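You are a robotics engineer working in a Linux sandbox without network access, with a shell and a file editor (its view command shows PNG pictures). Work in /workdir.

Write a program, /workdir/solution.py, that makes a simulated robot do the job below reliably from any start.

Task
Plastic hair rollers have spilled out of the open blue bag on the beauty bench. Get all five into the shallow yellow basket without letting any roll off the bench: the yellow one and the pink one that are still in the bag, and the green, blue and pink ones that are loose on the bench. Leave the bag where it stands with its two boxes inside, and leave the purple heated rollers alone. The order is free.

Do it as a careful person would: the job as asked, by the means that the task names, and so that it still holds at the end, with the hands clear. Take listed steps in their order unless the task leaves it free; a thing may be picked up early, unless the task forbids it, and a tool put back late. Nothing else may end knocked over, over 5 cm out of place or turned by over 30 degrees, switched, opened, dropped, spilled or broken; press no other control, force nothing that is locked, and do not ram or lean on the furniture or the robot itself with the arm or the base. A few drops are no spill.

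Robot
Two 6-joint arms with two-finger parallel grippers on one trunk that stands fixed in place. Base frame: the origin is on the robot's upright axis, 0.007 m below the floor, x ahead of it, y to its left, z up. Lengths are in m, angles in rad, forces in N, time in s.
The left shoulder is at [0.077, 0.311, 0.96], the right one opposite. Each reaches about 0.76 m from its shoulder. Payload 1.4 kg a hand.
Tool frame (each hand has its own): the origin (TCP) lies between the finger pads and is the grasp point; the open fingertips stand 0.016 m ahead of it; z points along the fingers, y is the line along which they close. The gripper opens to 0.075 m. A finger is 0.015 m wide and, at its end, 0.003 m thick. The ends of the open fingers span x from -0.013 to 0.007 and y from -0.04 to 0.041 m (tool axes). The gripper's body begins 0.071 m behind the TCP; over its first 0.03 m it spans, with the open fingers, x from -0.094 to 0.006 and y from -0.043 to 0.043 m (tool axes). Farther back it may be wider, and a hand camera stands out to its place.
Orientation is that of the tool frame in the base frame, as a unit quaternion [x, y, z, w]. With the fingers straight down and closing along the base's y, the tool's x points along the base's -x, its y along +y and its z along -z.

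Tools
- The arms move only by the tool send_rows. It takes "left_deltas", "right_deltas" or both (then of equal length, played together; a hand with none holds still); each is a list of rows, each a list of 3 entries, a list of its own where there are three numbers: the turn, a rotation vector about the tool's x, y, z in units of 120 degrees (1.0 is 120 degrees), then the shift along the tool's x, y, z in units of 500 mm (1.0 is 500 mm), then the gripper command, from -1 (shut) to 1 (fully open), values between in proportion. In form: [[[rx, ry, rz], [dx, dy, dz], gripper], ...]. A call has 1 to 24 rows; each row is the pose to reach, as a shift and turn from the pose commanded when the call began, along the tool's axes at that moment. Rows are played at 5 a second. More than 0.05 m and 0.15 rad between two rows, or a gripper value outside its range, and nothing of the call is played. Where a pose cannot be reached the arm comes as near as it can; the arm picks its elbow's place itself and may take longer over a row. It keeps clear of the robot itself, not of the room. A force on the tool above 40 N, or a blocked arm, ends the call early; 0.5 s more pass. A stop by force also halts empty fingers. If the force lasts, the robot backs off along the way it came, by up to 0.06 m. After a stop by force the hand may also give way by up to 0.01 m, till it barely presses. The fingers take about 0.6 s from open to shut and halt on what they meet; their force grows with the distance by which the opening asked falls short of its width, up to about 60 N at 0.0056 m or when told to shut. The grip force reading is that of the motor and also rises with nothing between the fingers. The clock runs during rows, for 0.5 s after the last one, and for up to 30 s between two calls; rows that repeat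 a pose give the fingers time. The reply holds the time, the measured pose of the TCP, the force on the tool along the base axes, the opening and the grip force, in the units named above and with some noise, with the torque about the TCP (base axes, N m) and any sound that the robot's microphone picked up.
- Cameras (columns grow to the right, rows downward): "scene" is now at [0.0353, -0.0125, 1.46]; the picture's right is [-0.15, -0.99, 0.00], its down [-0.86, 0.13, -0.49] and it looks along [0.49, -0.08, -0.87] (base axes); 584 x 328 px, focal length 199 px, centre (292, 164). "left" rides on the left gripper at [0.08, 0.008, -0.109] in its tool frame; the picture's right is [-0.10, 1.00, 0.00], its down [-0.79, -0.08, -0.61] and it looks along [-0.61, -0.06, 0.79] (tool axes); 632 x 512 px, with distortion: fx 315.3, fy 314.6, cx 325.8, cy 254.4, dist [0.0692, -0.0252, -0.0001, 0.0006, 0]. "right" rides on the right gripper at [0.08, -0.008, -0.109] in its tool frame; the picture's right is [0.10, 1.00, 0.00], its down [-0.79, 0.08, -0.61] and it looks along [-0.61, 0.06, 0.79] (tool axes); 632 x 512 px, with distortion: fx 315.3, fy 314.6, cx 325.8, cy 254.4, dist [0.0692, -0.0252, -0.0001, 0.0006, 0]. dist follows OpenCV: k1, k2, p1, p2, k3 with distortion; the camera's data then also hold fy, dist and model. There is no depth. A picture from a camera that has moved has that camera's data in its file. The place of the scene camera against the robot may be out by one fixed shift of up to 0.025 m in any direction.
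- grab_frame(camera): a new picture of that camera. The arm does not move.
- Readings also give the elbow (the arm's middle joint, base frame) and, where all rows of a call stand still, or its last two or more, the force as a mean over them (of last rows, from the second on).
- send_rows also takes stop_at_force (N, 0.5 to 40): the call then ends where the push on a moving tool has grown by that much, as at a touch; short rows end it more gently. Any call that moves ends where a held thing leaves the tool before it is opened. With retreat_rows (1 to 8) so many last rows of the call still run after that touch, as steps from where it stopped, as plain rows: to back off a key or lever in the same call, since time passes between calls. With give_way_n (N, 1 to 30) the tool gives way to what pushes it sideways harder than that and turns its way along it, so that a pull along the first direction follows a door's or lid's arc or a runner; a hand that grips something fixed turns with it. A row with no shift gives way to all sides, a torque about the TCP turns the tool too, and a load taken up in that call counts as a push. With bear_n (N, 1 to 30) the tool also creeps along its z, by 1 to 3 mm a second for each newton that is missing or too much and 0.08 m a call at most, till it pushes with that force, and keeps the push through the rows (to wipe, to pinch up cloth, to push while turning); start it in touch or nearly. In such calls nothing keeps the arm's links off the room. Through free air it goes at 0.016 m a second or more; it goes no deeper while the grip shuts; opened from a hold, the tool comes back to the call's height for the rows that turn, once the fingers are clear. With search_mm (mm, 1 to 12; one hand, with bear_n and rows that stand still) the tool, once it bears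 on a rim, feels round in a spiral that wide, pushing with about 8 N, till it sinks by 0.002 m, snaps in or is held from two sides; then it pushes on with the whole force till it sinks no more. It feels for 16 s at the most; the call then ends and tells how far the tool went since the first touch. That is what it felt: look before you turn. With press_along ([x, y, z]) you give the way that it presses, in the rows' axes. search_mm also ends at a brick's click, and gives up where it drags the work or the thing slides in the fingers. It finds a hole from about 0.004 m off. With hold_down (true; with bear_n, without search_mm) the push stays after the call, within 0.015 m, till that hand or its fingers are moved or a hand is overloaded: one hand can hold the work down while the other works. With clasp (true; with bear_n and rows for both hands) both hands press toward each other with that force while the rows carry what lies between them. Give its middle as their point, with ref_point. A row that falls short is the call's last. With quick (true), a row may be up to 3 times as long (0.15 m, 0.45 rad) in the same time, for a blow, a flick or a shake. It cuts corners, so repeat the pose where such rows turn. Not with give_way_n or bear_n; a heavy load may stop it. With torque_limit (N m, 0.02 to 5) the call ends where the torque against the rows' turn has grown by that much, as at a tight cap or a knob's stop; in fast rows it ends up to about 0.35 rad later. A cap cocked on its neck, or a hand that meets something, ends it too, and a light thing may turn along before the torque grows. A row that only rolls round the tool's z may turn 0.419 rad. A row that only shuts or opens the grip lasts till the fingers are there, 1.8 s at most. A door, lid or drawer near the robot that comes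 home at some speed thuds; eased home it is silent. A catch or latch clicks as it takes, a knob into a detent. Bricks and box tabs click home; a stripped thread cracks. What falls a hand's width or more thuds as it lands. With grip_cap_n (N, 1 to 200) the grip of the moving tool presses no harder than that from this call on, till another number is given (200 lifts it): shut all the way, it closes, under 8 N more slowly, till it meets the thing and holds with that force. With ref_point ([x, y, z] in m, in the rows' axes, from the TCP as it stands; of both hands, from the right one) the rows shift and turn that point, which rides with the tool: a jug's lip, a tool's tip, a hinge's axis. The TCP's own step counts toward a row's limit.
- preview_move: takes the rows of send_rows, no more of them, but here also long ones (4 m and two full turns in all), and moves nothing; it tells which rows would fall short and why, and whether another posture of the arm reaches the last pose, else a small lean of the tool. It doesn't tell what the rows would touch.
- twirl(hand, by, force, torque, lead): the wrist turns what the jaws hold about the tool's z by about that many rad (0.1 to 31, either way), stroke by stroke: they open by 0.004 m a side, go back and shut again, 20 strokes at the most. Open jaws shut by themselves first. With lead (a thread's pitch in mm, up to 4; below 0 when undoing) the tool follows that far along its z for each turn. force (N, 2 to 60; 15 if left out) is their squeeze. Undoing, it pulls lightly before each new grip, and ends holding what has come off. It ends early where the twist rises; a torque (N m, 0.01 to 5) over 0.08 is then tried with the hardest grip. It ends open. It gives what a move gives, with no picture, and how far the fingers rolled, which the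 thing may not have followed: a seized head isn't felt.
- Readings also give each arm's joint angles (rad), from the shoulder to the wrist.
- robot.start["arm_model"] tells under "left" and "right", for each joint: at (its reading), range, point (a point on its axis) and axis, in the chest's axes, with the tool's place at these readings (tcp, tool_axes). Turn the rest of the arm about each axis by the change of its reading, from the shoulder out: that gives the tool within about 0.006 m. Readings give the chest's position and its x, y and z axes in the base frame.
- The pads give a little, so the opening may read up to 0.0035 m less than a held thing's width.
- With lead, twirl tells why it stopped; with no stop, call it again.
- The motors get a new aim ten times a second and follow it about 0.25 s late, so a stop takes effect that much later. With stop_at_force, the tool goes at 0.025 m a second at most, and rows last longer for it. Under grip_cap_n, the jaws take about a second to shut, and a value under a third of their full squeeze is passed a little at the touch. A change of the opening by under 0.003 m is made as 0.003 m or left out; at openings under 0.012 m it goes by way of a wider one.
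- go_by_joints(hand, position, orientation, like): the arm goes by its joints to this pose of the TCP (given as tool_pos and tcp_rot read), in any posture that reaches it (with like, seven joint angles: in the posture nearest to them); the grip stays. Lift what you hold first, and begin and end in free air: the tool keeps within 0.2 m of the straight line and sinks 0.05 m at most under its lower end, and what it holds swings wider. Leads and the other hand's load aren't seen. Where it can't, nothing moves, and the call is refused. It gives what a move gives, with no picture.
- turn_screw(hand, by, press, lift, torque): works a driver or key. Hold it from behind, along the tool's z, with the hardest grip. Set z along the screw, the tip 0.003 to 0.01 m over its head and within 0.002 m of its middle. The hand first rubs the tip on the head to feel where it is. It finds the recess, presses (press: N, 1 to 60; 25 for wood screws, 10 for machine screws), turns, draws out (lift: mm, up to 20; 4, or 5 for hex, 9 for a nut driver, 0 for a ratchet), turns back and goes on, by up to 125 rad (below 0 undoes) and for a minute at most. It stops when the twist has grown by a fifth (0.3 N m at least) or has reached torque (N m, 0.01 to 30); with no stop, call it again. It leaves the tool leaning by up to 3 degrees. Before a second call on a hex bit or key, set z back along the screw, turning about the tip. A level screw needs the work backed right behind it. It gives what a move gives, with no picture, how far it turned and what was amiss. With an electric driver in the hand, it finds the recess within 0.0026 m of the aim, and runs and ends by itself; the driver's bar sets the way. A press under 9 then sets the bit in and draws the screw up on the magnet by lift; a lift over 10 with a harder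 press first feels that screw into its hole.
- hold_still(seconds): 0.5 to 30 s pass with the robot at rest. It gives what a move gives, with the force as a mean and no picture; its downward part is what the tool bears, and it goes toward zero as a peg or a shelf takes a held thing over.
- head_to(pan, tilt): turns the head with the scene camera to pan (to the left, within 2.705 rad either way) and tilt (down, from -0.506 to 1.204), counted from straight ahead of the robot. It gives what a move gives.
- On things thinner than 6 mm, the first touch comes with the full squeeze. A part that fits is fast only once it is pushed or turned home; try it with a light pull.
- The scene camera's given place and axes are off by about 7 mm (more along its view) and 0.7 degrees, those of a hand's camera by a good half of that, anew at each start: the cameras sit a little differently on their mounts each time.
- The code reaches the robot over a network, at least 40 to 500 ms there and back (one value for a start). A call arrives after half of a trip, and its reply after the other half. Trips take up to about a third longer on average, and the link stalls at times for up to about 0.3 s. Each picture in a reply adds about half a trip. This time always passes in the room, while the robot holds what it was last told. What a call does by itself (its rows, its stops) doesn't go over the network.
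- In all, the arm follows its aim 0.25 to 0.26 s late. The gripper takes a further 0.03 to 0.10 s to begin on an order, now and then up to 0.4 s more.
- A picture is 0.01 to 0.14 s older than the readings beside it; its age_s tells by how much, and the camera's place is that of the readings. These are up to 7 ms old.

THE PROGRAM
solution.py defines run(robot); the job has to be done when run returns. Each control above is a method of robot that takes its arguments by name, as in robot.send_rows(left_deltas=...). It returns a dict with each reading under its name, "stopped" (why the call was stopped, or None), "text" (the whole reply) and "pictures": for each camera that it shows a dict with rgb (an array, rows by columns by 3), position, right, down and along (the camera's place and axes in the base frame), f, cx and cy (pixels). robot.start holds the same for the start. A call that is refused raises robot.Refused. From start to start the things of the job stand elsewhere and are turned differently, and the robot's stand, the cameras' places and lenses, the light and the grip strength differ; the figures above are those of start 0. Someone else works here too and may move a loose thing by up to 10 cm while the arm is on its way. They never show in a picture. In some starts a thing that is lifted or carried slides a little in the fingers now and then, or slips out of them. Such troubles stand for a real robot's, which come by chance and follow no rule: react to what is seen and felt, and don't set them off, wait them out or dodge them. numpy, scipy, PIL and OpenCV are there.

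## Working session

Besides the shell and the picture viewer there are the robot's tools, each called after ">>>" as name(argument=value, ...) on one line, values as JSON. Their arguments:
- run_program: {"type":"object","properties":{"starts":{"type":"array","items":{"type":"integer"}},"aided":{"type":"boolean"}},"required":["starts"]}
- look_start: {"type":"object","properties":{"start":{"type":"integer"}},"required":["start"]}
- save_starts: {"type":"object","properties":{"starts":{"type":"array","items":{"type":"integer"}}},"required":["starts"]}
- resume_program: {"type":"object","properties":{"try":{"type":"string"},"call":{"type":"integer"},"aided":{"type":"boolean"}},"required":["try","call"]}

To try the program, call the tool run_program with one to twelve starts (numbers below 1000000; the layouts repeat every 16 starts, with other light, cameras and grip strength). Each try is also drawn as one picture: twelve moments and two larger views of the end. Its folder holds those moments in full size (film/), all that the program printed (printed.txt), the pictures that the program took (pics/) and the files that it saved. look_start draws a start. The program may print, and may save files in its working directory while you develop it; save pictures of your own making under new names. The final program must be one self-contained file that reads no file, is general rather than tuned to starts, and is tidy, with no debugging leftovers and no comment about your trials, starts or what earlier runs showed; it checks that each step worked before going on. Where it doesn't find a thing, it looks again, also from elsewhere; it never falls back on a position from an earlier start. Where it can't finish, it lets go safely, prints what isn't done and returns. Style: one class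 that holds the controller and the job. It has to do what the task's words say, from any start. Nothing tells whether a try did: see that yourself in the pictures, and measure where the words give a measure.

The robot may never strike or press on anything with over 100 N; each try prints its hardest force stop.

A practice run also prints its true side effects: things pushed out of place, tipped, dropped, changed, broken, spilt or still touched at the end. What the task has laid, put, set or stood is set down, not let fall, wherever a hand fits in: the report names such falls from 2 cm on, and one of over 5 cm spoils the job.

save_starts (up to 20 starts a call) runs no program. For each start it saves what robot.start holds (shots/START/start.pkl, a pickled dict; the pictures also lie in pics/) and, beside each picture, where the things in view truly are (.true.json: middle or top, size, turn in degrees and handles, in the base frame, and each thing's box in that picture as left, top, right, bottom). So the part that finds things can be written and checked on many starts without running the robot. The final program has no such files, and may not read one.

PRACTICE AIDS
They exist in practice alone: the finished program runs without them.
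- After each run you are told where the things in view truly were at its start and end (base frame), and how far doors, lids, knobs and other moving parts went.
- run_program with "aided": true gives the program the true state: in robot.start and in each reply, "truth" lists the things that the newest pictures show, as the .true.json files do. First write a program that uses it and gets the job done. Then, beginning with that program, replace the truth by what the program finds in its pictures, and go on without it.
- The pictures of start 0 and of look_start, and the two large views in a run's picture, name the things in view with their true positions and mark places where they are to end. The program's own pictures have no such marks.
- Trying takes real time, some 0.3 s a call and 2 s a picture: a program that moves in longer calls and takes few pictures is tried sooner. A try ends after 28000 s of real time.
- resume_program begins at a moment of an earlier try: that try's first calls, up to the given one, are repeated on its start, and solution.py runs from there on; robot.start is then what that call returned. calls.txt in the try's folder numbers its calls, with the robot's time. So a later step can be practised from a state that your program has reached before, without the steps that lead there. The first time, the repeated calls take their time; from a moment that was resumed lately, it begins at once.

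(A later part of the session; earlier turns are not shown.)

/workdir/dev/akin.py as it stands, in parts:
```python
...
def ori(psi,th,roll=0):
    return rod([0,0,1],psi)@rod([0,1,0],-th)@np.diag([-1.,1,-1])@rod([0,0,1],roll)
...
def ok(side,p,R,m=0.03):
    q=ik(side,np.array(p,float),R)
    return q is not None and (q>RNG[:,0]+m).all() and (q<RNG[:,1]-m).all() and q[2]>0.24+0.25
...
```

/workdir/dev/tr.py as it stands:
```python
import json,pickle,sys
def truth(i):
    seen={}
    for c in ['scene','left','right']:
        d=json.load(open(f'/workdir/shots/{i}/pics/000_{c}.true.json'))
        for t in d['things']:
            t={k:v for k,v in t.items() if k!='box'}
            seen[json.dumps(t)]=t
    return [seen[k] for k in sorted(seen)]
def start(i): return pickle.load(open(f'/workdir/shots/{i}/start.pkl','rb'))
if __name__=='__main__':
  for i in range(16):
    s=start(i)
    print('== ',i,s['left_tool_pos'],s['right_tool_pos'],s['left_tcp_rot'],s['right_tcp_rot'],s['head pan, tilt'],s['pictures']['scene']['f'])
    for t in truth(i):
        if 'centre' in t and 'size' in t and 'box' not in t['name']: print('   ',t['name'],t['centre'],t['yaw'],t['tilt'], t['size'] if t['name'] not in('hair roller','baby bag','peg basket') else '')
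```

View /workdir/runs/002_start0/film.png

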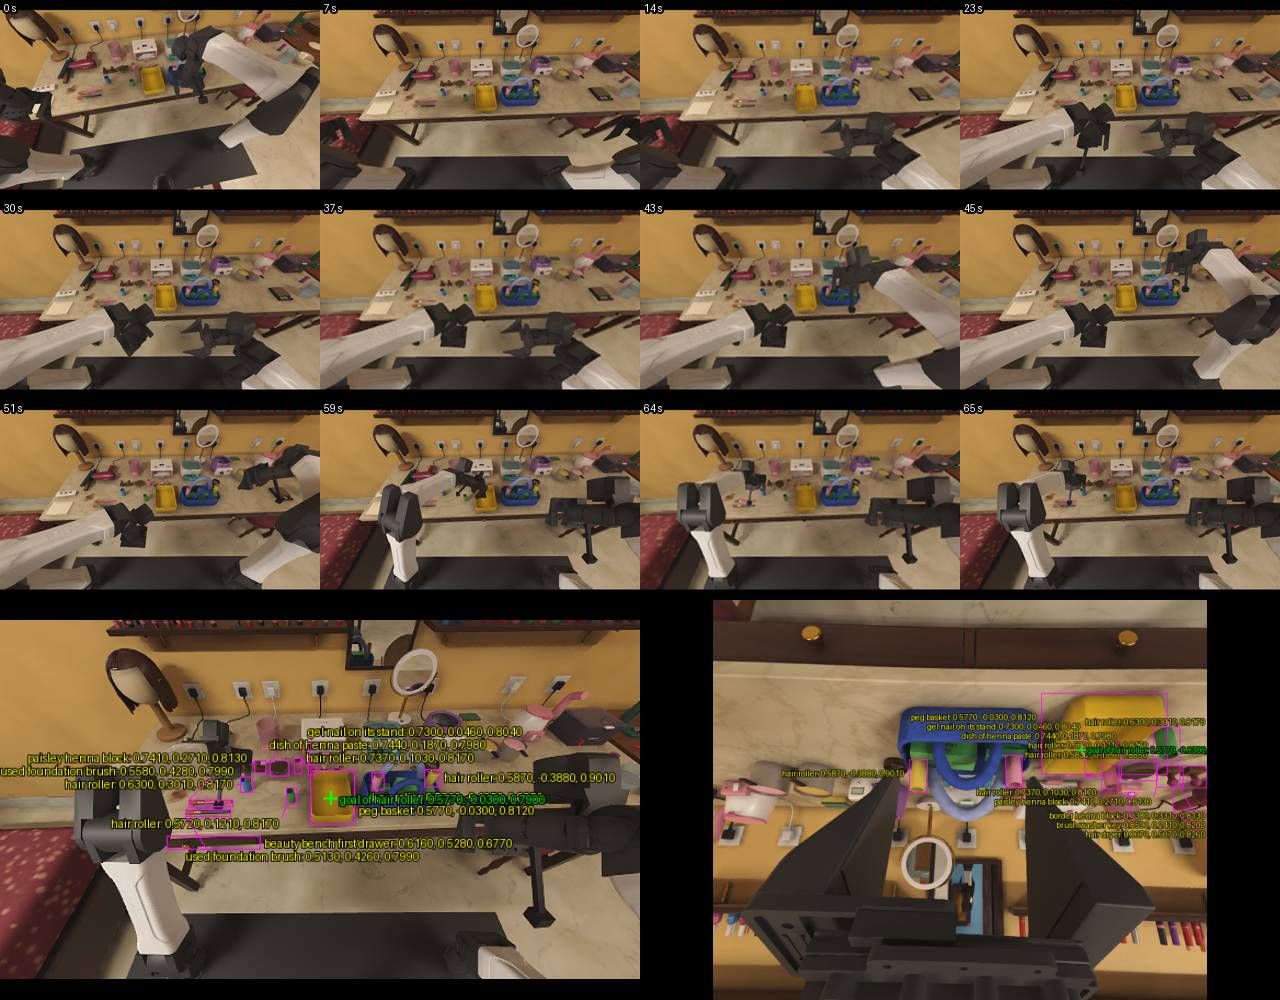

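```bash
cd /workdir && cat > dev/mont.py <<'E'
import sys
from PIL import Image, ImageDraw
def mont(files,out,cols=3,scale=1.0,rot=False):
    ims=[Image.open(f).convert('RGB') if isinstance(f,str) else Image.fromarray(f) for f in files]
    if rot: ims=[i.rotate(180) for i in ims]
    ims=[i.resize((int(i.width*scale),int(i.height*scale)),Image.LANCZOS) for i in ims]
    w=max(i.width for i in ims);h=max(i.height for i in ims)
    W=Image.new('RGB',(w*cols,h*((len(ims)+cols-1)//cols)))
    for k,(i,f) in enumerate(zip(ims,files)):
        if isinstance(f,str): ImageDraw.Draw(i).text((3,3),f.replace('runs/','').replace('pics/',''),fill=(255,255,0))
        W.paste(i,((k%cols)*w,(k//cols)*h))
    W.save(out)
if __name__=='__main__':
    mont(sys.argv[4:],sys.argv[1],int(sys.argv[2]),float(sys.argv[3]))
E
P=runs/002_start0/pics; python3 dev/mont.py dev/a.png 3 1 $P/0{12,15,18,21,27}_right.png $P/028_left.png;  python3 dev/mont.py dev/b.png 3 1 $P/0{36,39,42}_right.png $P/0{52,55,57}_left.png
```

```text
(no output)
```

View /workdir/dev/a.png

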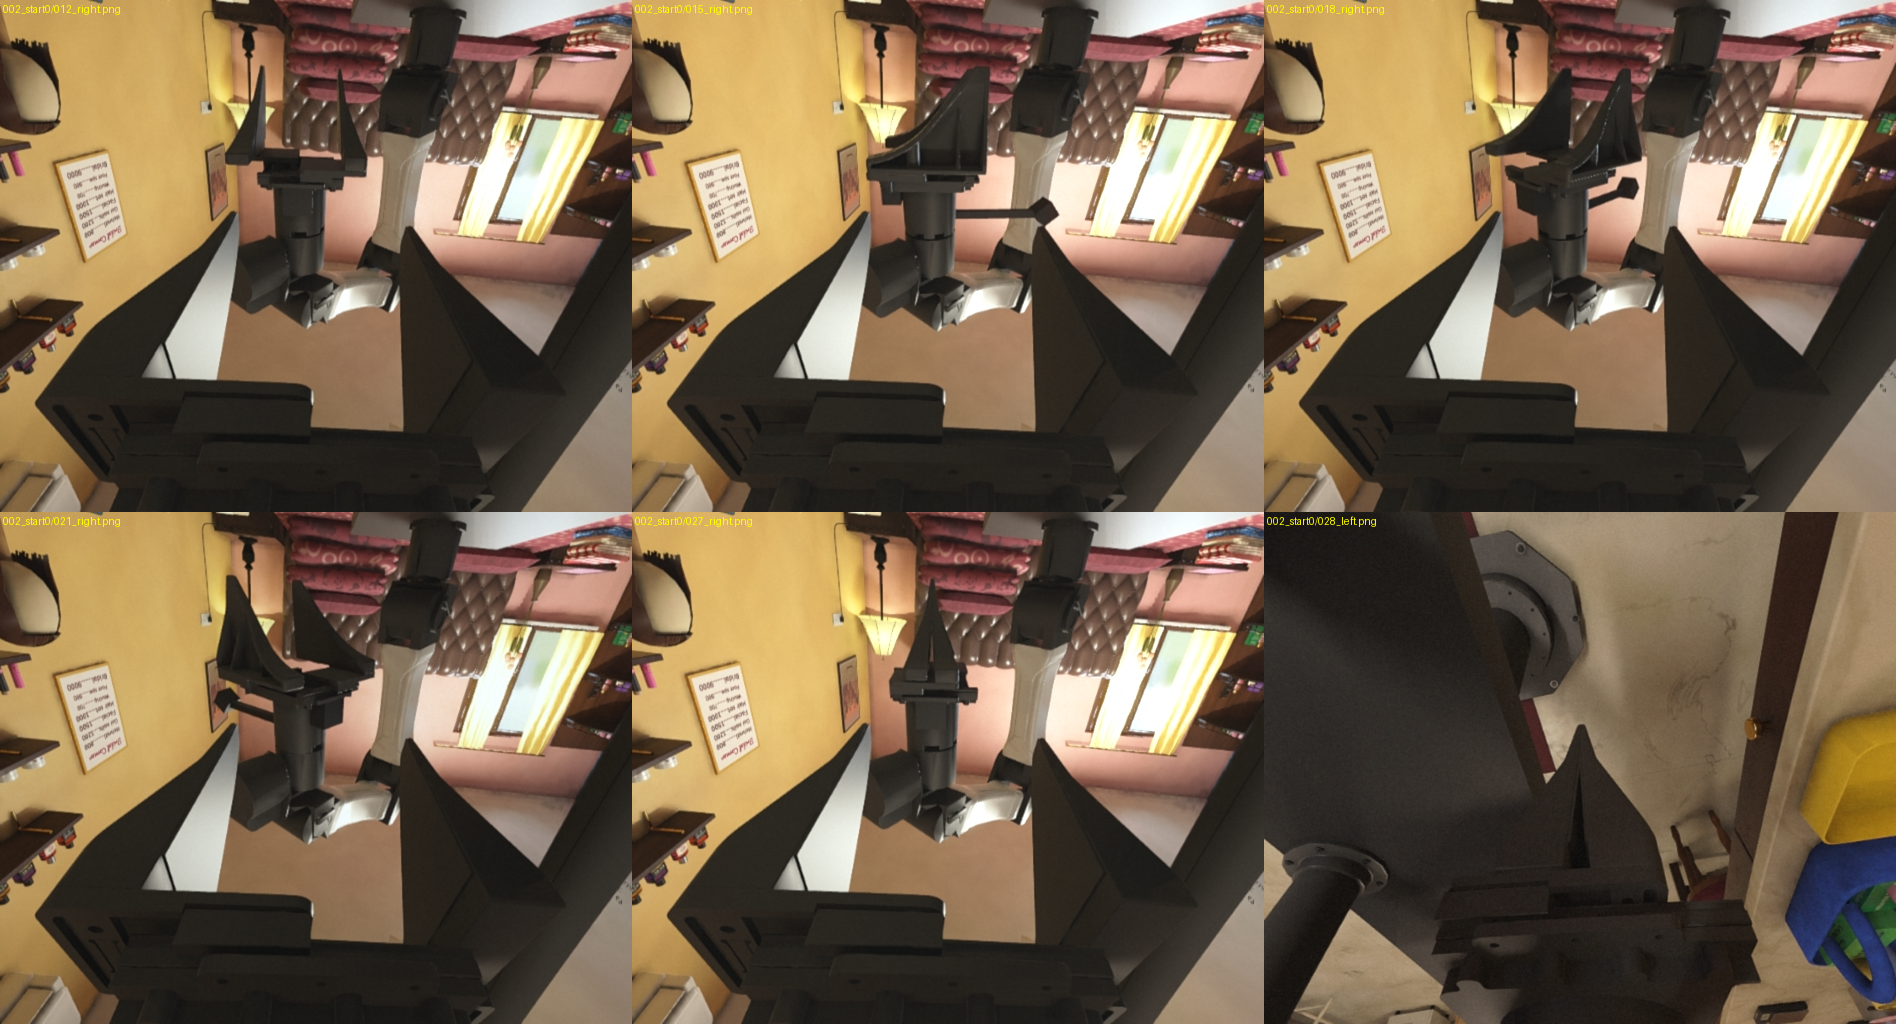

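View /workdir/dev/b.png

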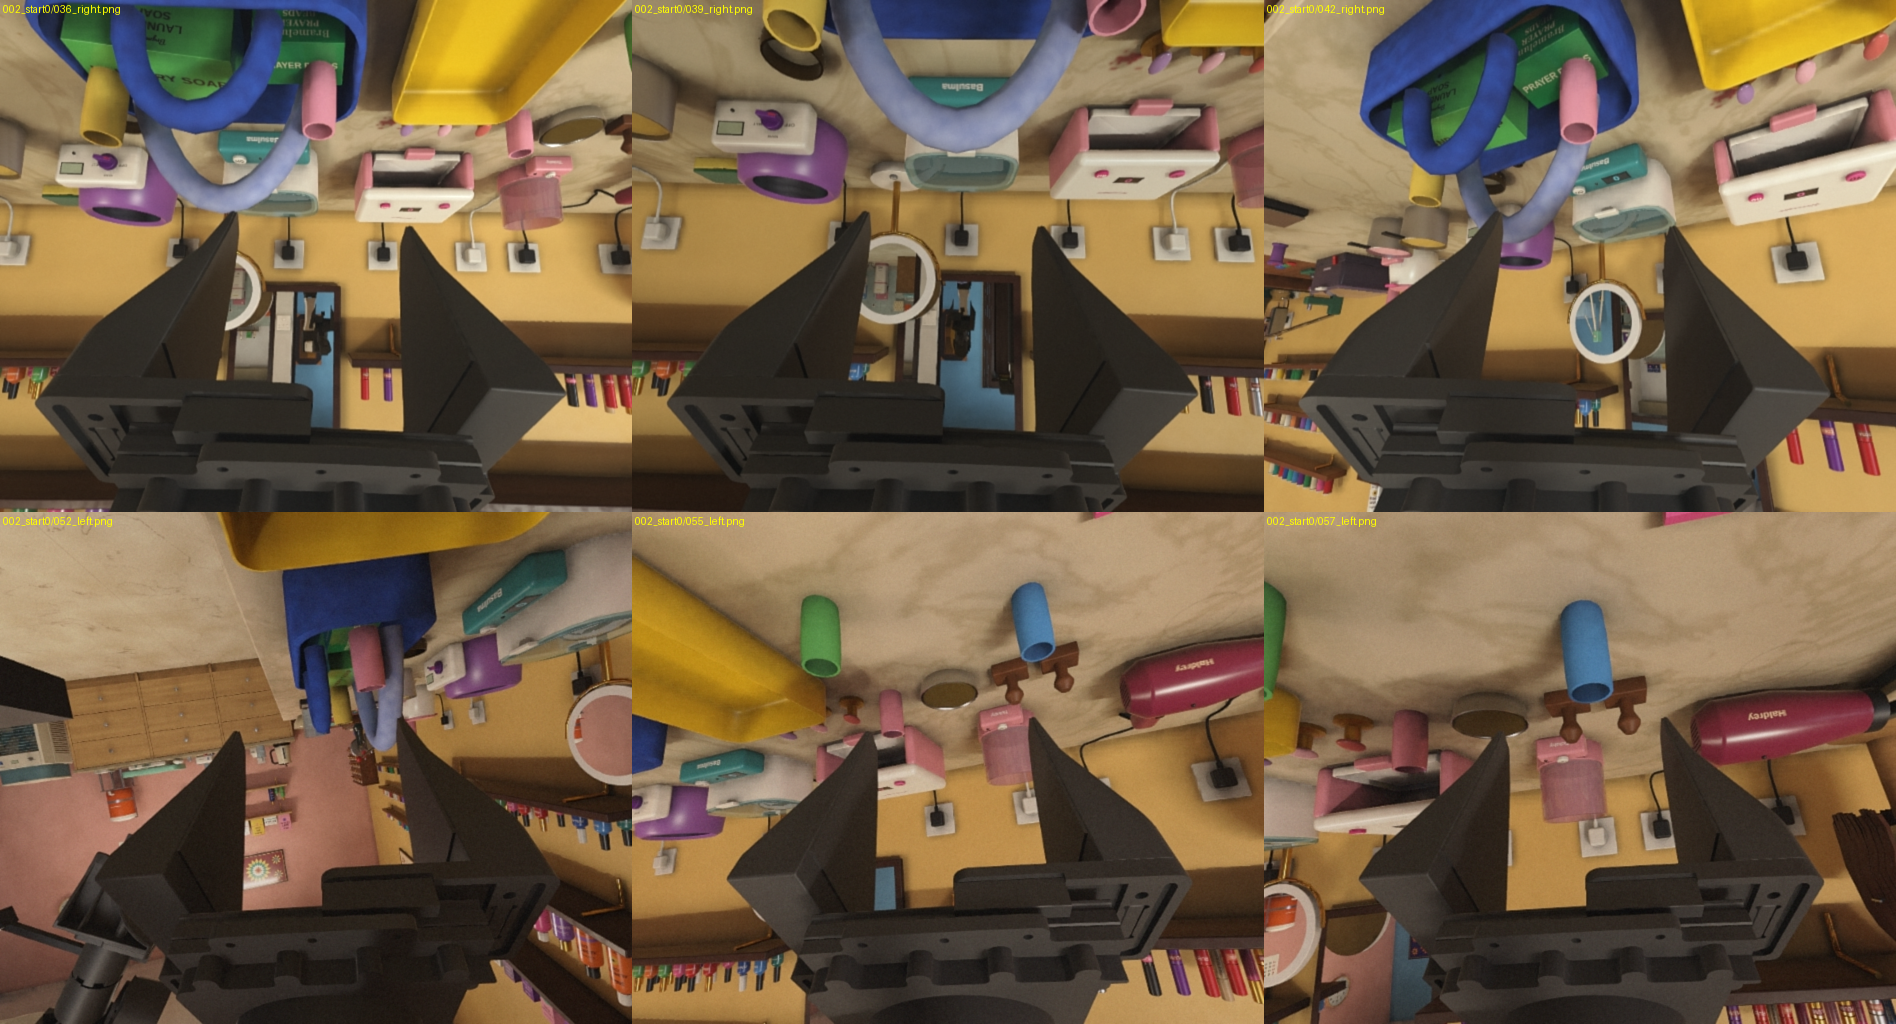

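>>> save_starts(starts=[16,17,19,22,25,27,29,30,32,33,35,38,41,43,45,46,48,51,59,62])

```text
shots/16: start.pkl, pics/000_scene.true.json, pics/000_right.true.json, pics/000_left.true.json
shots/17: start.pkl, pics/000_scene.true.json, pics/000_right.true.json, pics/000_left.true.json
shots/19: start.pkl, pics/000_scene.true.json, pics/000_right.true.json, pics/000_left.true.json
shots/22: start.pkl, pics/000_scene.true.json, pics/000_right.true.json, pics/000_left.true.json
shots/25: start.pkl, pics/000_scene.true.json, pics/000_right.true.json, pics/000_left.true.json
shots/27: start.pkl, pics/000_scene.true.json, pics/000_right.true.json, pics/000_left.true.json
shots/29: start.pkl, pics/000_scene.true.json, pics/000_right.true.json, pics/000_left.true.json
shots/30: start.pkl, pics/000_scene.true.json, pics/000_right.true.json, pics/000_left.true.json
shots/32: start.pkl, pics/000_scene.true.json, pics/000_right.true.json, pics/000_left.true.json
shots/33: start.pkl, pics/000_scene.true.json, pics/000_right.true.json, pics/000_left.true.json
shots/35: start.pkl, pics/000_scene.true.json, pics/000_right.true.json, pics/000_left.true.json
shots/38: start.pkl, pics/000_scene.true.json, pics/000_right.true.json, pics/000_left.true.json
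shots/41: start.pkl, pics/000_scene.true.json, pics/000_right.true.json, pics/000_left.true.json
shots/43: start.pkl, pics/000_scene.true.json, pics/000_right.true.json, pics/000_left.true.json
shots/45: start.pkl, pics/000_scene.true.json, pics/000_right.true.json, pics/000_left.true.json
shots/46: start.pkl, pics/000_scene.true.json, pics/000_right.true.json, pics/000_left.true.json
shots/48: start.pkl, pics/000_scene.true.json, pics/000_right.true.json, pics/000_left.true.json
shots/51: start.pkl, pics/000_scene.true.json, pics/000_right.true.json, pics/000_left.true.json
shots/59: start.pkl, pics/000_scene.true.json, pics/000_right.true.json, pics/000_left.true.json
shots/62: start.pkl, pics/000_scene.true.json, pics/000_right.true.json, pics/000_left.true.json
```

```bash
cd /workdir && cat > dev/g.py <<'E'
import pickle,numpy as np,cv2
from scipy.spatial.transform import Rotation as Rot
from PIL import Image
import sys; sys.path.insert(0,'dev')
from akin import ori
log=pickle.load(open('runs/002_start0/log.pkl','rb'))
def proj(p,X):
    R=np.array([p['right'],p['down'],p['along']]); x=(X-p['position'])@R.T
    x=x[...,:2]/x[...,2:]; r=(x**2).sum(-1,keepdims=True); d=p['dist']
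    return x*(1+d[0]*r+d[1]*r*r)*[p['f'],p['fy']]+[p['cx'],p['cy']]
ims=[]
for tag,psi,plane in(('grip0',0,'y'),('grip-90',-90,'x'),('half',-90,'x')):
    o=[l for l in log if l[0]==tag and l[1]=='right'][0][2]; p=o['pictures']['right']
    R=ori(np.radians(psi),0); t=np.array([0.22,0.13,0.95])+R@[0.044,0,0]
    a,b=np.meshgrid(np.arange(-0.13,0.13,0.0005),np.arange(-0.27,0.05,0.0005))
    L=np.stack([a,0*a-0.04,b],-1) if plane=='y' else np.stack([0*a-0.005,a,b],-1)
    uv=proj(p,L@R.T+t).astype(np.float32)
    im=cv2.remap(p['rgb'],uv[...,0],uv[...,1],cv2.INTER_CUBIC); im=(255*(im/255.)**0.6).astype(np.uint8)
    for k in range(0,520,20): im[::4,k]=(0,255,0) if k!=260 else (255,0,0)
    for k in range(0,640,20): im[k,::4]=(0,255,0) if k!=540 else (255,0,0)
    ims.append(im)
Image.fromarray(np.hstack(ims)).save('dev/a.png')
print(log[-2][2]['truth'][:3], log[-2][2]['pictures']['left'].keys())
E
python3 dev/g.py
```

```text
[{'name': 'hair roller', 'centre': [0.572, 0.121, 0.817], 'size': [0.032, 0.032, 0.06], 'yaw': 50.0, 'tilt': 0, 'foot_top_z': [0.787, 0.847]}, {'name': 'peg basket', 'top': [0.577, -0.03, 0.79], 'size': [0.19, 0.12], 'yaw': -178.0}, {'name': 'hair roller', 'centre': [0.737, 0.103, 0.817], 'size': [0.032, 0.032, 0.06], 'yaw': 101.0, 'tilt': 0, 'foot_top_z': [0.787, 0.847]}] dict_keys(['position', 'right', 'down', 'along', 'f', 'cx', 'cy', 'fy', 'dist', 'model', 'age_s', 'rgb'])
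```

View /workdir/dev/a.png

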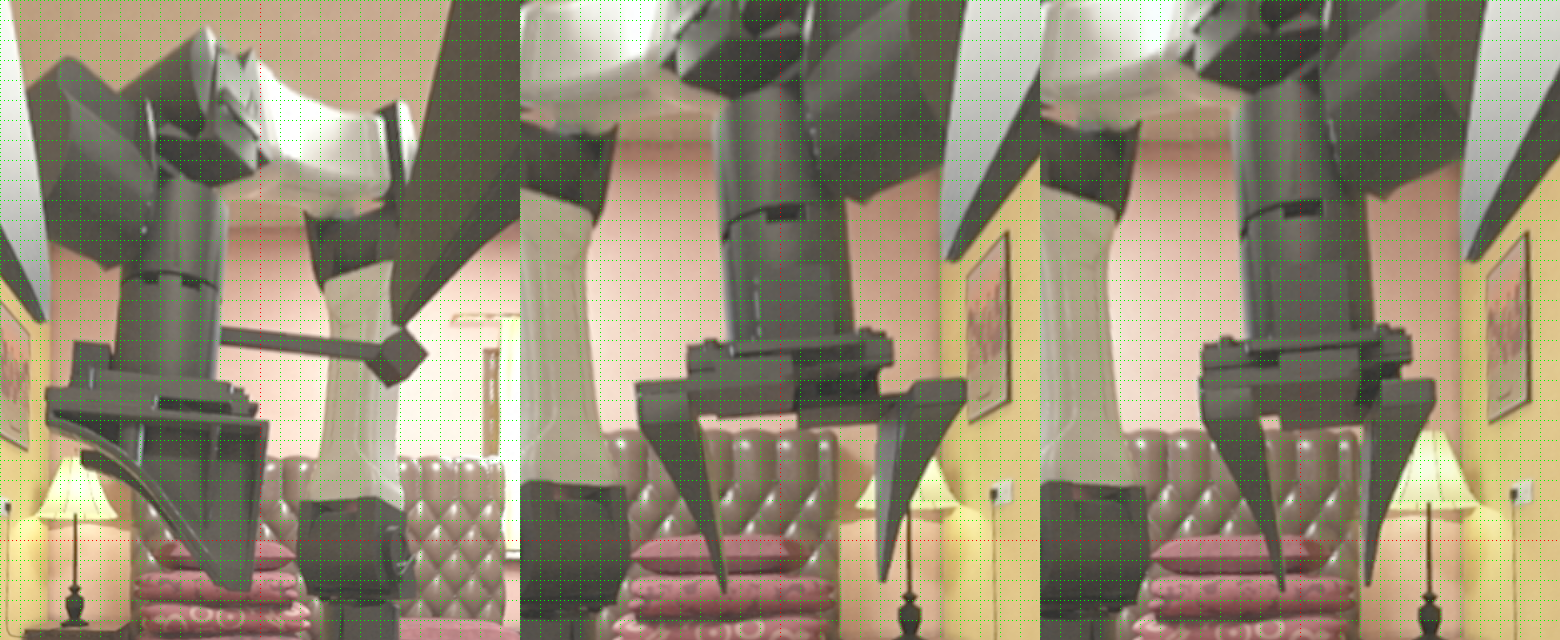

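```bash
cd /workdir && cat > dev/col.py <<'E'
import sys,os,json,numpy as np,cv2
sys.path.insert(0,'dev')
from tr import *
from mont import mont
ids=sorted(int(d) for d in os.listdir('shots'))
crops=[]
for i in ids:
    s=start(i)
    for c in('left','right','scene'):
        for t in json.load(open(f'shots/{i}/pics/000_{c}.true.json'))['things']:
            if t['name']=='hair roller' and 'box' in t:
                l,tp,r,b=t['box']; im=s['pictures'][c]['rgb']; k=16 if c=='scene' else 48
                if (r-l)*(b-tp)<(80 if c=='scene' else 900): continue
                cr=cv2.getRectSubPix(im,(2*k,2*k),((l+r)/2,(tp+b)/2)); crops.append((c=='scene',cv2.resize(cr,(96,96),interpolation=cv2.INTER_CUBIC)))
crops=[c for s,c in crops if not s][:100]+[c for s,c in crops if s][:90]
mont(crops,'dev/a.png',19)
for i in (0,16,32,48,1,17,33):
    print(i,start(i)['right_tool_pos'],[(t['centre'],t['yaw']) for t in truth(i) if t['name'] in('hair roller','baby bag')])
print([start(i)['pictures']['scene']['f'] for i in ids])
print([np.round(start(i)['right_tool_pos'],2).tolist() for i in ids])
E
python3 dev/col.py
```

```text
0 [0.2866, -0.1648, 1.0281] [([0.588, -0.29, 0.888], 92.0), ([0.572, 0.121, 0.817], 50.0), ([0.583, -0.195, 0.885], 92.0), ([0.587, -0.388, 0.901], 85.0), ([0.63, 0.301, 0.817], -119.0), ([0.737, 0.103, 0.817], 101.0)]
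16 [0.3018, -0.2998, 0.8844] [([0.432, -0.146, 0.891], 92.0), ([0.416, 0.264, 0.819], 50.0), ([0.427, -0.051, 0.887], 92.0), ([0.432, -0.244, 0.903], 85.0), ([0.474, 0.445, 0.819], -119.0), ([0.581, 0.247, 0.819], 101.0)]
32 [0.3029, -0.2975, 0.8844] [([0.432, -0.146, 0.881], 92.0), ([0.416, 0.264, 0.81], 50.0), ([0.427, -0.051, 0.878], 92.0), ([0.432, -0.244, 0.894], 85.0), ([0.474, 0.445, 0.81], -119.0), ([0.581, 0.247, 0.81], 101.0)]
48 [0.298, -0.1435, 1.0223] [([0.588, -0.29, 0.882], 92.0), ([0.572, 0.121, 0.811], 50.0), ([0.583, -0.195, 0.879], 92.0), ([0.587, -0.388, 0.895], 85.0), ([0.63, 0.301, 0.811], -119.0), ([0.737, 0.103, 0.811], 101.0)]
1 [0.2743, -0.0444, 1.015] [([0.509, -0.141, 0.875], 94.0), ([0.41, 0.346, 0.804], 78.0), ([0.441, 0.403, 0.804], -171.0), ([0.502, -0.047, 0.872], 94.0), ([0.51, -0.239, 0.888], 87.0), ([0.539, 0.301, 0.804], -84.0)]
17 [0.2542, -0.0991, 1.0238] [([0.615, -0.235, 0.882], 94.0), ([0.516, 0.253, 0.811], 78.0), ([0.547, 0.31, 0.811], -171.0), ([0.608, -0.14, 0.879], 94.0), ([0.645, 0.207, 0.811], -84.0)]
33 [0.3972, -0.2965, 0.8836] [([0.509, -0.141, 0.881], 94.0), ([0.41, 0.346, 0.809], 78.0), ([0.441, 0.403, 0.809], -171.0), ([0.502, -0.047, 0.877], 94.0), ([0.51, -0.239, 0.893], 87.0), ([0.539, 0.3, 0.809], -84.0)]
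[198.7, 243.0, 200.7, 229.7, 198.3, 236.0, 255.5, 237.4, 261.7, 197.8, 212.6, 213.0, 245.5, 232.1, 227.2, 240.2, 210.4, 231.7, 241.2, 243.7, 198.1, 268.7, 239.8, 233.8, 229.2, 230.1, 262.6, 209.7, 266.1, 214.8, 259.4, 250.5, 270.1, 263.2, 206.1, 218.4]
[[0.29, -0.16, 1.03], [0.27, -0.04, 1.01], [0.26, -0.07, 1.02], [0.26, -0.07, 1.02], [0.26, -0.09, 1.02], [0.26, -0.07, 1.02], [0.31, -0.3, 0.88], [0.27, -0.06, 1.01], [0.26, -0.09, 1.03], [0.26, -0.07, 1.02], [0.25, -0.1, 1.02], [0.27, -0.06, 1.02], [0.26, -0.06, 1.02], [0.4, -0.3, 0.88], [0.26, -0.07, 1.01], [0.28, -0.06, 1.03], [0.3, -0.3, 0.88], [0.25, -0.1, 1.02], [0.26, -0.08, 1.03], [0.25, -0.1, 1.02], [0.26, -0.08, 1.02], [0.26, -0.06, 1.01], [0.3, -0.25, 0.88], [0.26, -0.1, 1.02], [0.3, -0.3, 0.88], [0.4, -0.3, 0.88], [0.25, -0.11, 1.03], [0.26, -0.09, 1.01], [0.26, -0.08, 1.01], [0.26, -0.08, 1.03], [0.25, -0.11, 1.02], [0.26, -0.07, 1.02], [0.3, -0.14, 1.02], [0.27, -0.06, 1.01], [0.4, -0.3, 0.89], [0.26, -0.08, 1.02]]
```

View /workdir/dev/a.png

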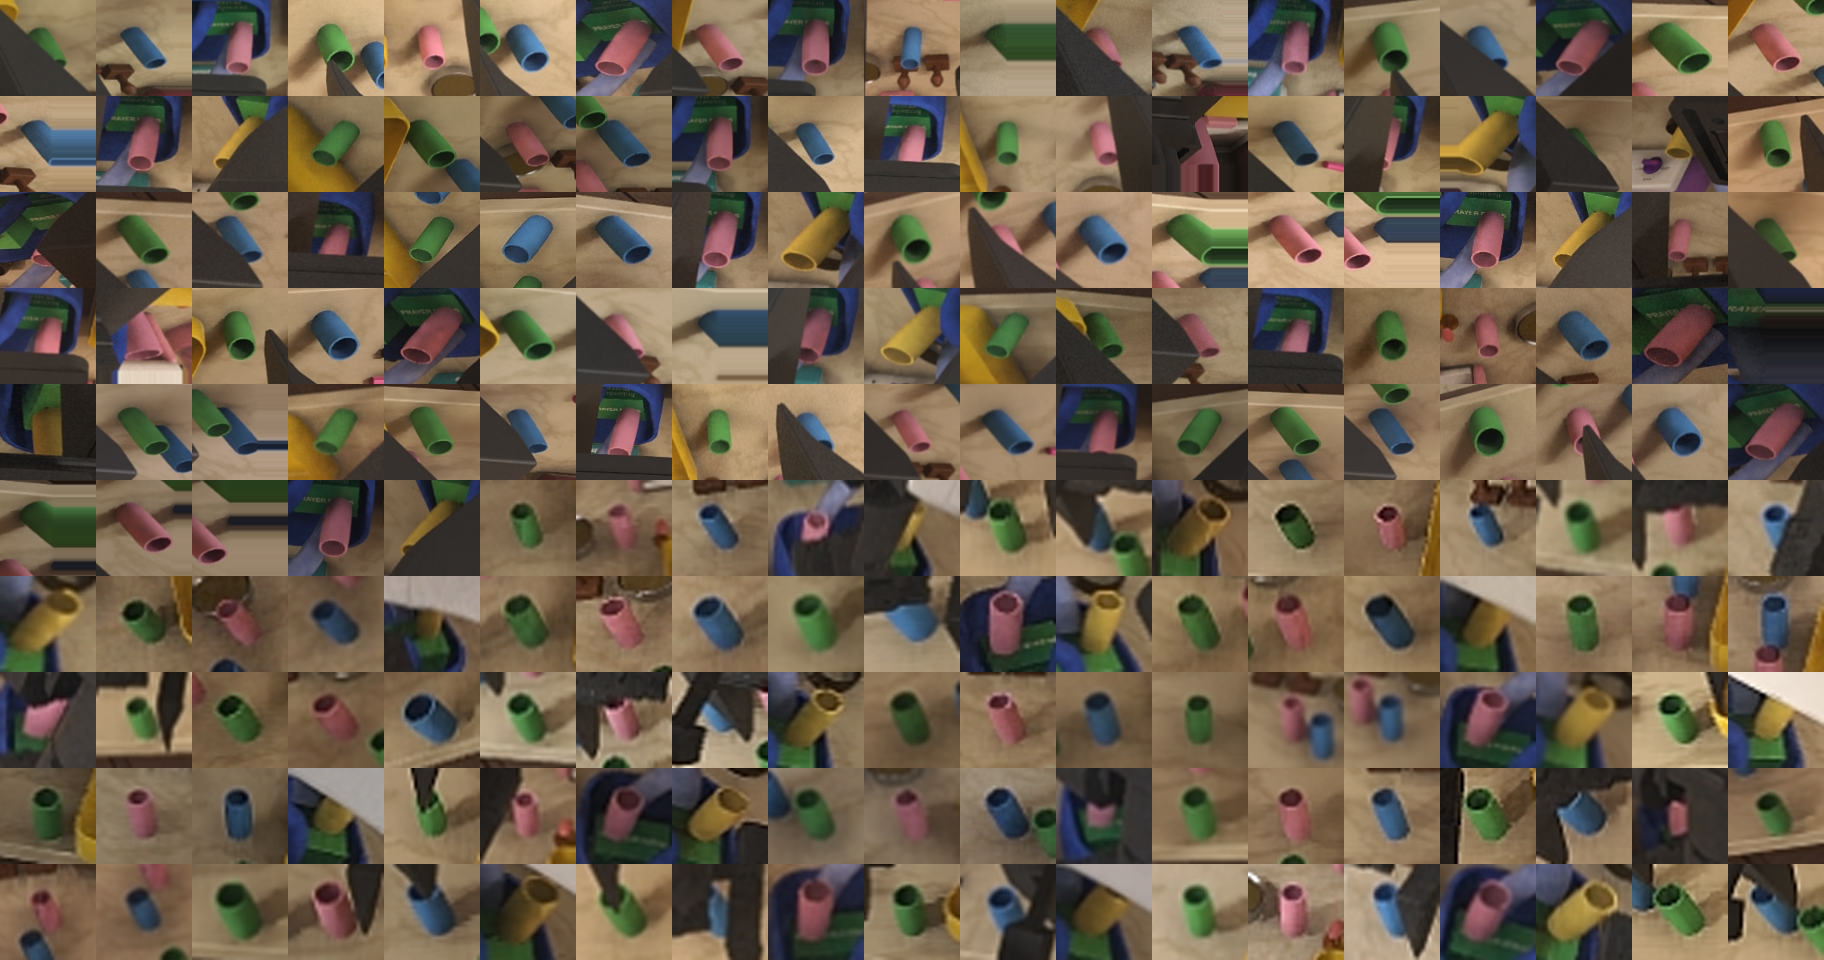

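```bash
cd /workdir && cat > solution.py <<'E'
import numpy as np, pickle
from scipy.spatial.transform import Rotation as Rot
E
sed -n '2,/^if __name__/p' dev/akin.py | head -n -1 >> solution.py; cat >> solution.py <<'E'
def run(robot):
    log=[]; st=[robot.start]; D=np.radians
    def pose(s): return np.array(st[0][s+'_tool_pos']),Rot.from_quat(st[0][s+'_tcp_rot']).as_matrix()
    def mv(s,p,R,g=1):
        p=np.array(p,float);p0,R0=pose(s)
        d=R0.T@(p-p0); r=Rot.from_matrix(R0.T@R).as_rotvec()
        n=int(max(1,np.ceil(np.linalg.norm(d)/0.035),np.ceil(np.linalg.norm(r)/0.13)))
        rows=[[(r*k/n/np.radians(120)).tolist(),(d*k/n/0.5).tolist(),g] for k in list(range(1,n+1))+[n]]
        st[0]=robot.send_rows(**{s+'_deltas':rows})
    def snap(tag,c):
        o=robot.grab_frame(camera=c); log.append((tag,c,o,{k:v for k,v in st[0].items() if k not in('pictures','truth')})); return o
    def park(s):
        sg=1 if s=='left' else -1
        mv(s,[0.17,sg*0.52,1.02],ori(D(sg*55),D(10)))
    p,R=pose('right')
    if p[2]<0.98: mv('right',[0.22,p[1],1.0],R)
    park('left');park('right')
    robot.head_to(pan=0.0,tilt=0.92); T=snap('park','scene')['truth']
    robot.head_to(pan=-0.55,tilt=0.55); T+=snap('park2','scene')['truth']
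    rol=sorted({tuple(t['centre']) for t in T if t['name']=='hair roller'})
    bas=[t for t in T if t['name']=='peg basket'][0]; bas=np.array(bas.get('top',bas.get('centre')))
    bz=min(r[2] for r in rol)-0.03; bas[2]=bz+0.03
    def look(s,c,tag,ds,g):
        sg=1 if s=='left' else -1
        c=np.array(c)+[0,0,0.015]; psi=np.arctan2(c[1]-sg*0.3,c[0]-0.06)
        for th in range(25,65,5):
            R=ori(psi,D(th)); a=-ori(psi,D(th*0.8))[:,2]
            if all(ok(s,c+a*d/a[2],R) for d in ds): break
        for d in ds:
            mv(s,c+a*d/a[2],R,g); snap((tag,tuple(c-[0,0,0.015]),d),s)
        mv(s,c+a*ds[0]/a[2],R,g)
    for s in('left','right'):
        sg=1 if s=='left' else -1
        mv(s,[0.3,sg*0.28,1.04],ori(0,D(25)))
        for r in sorted(rol,key=lambda r:-sg*r[1]):
            if (r[2]>bz+0.06)==(s=='right'): look(s,r,'roller',(0.13,0.06) if s=='left' else (0.13,0.08),0.6)
        look(s,bas,'basket',(0.2,0.1),-0.15)
        mv(s,pose(s)[0]+[-0.05,0,0.09],pose(s)[1]); mv(s,[0.3,sg*0.2,1.06],ori(0,D(25)))
        park(s)
    pickle.dump((robot.start,log),open('log.pkl','wb'))
E
```

```text
(no output)
```

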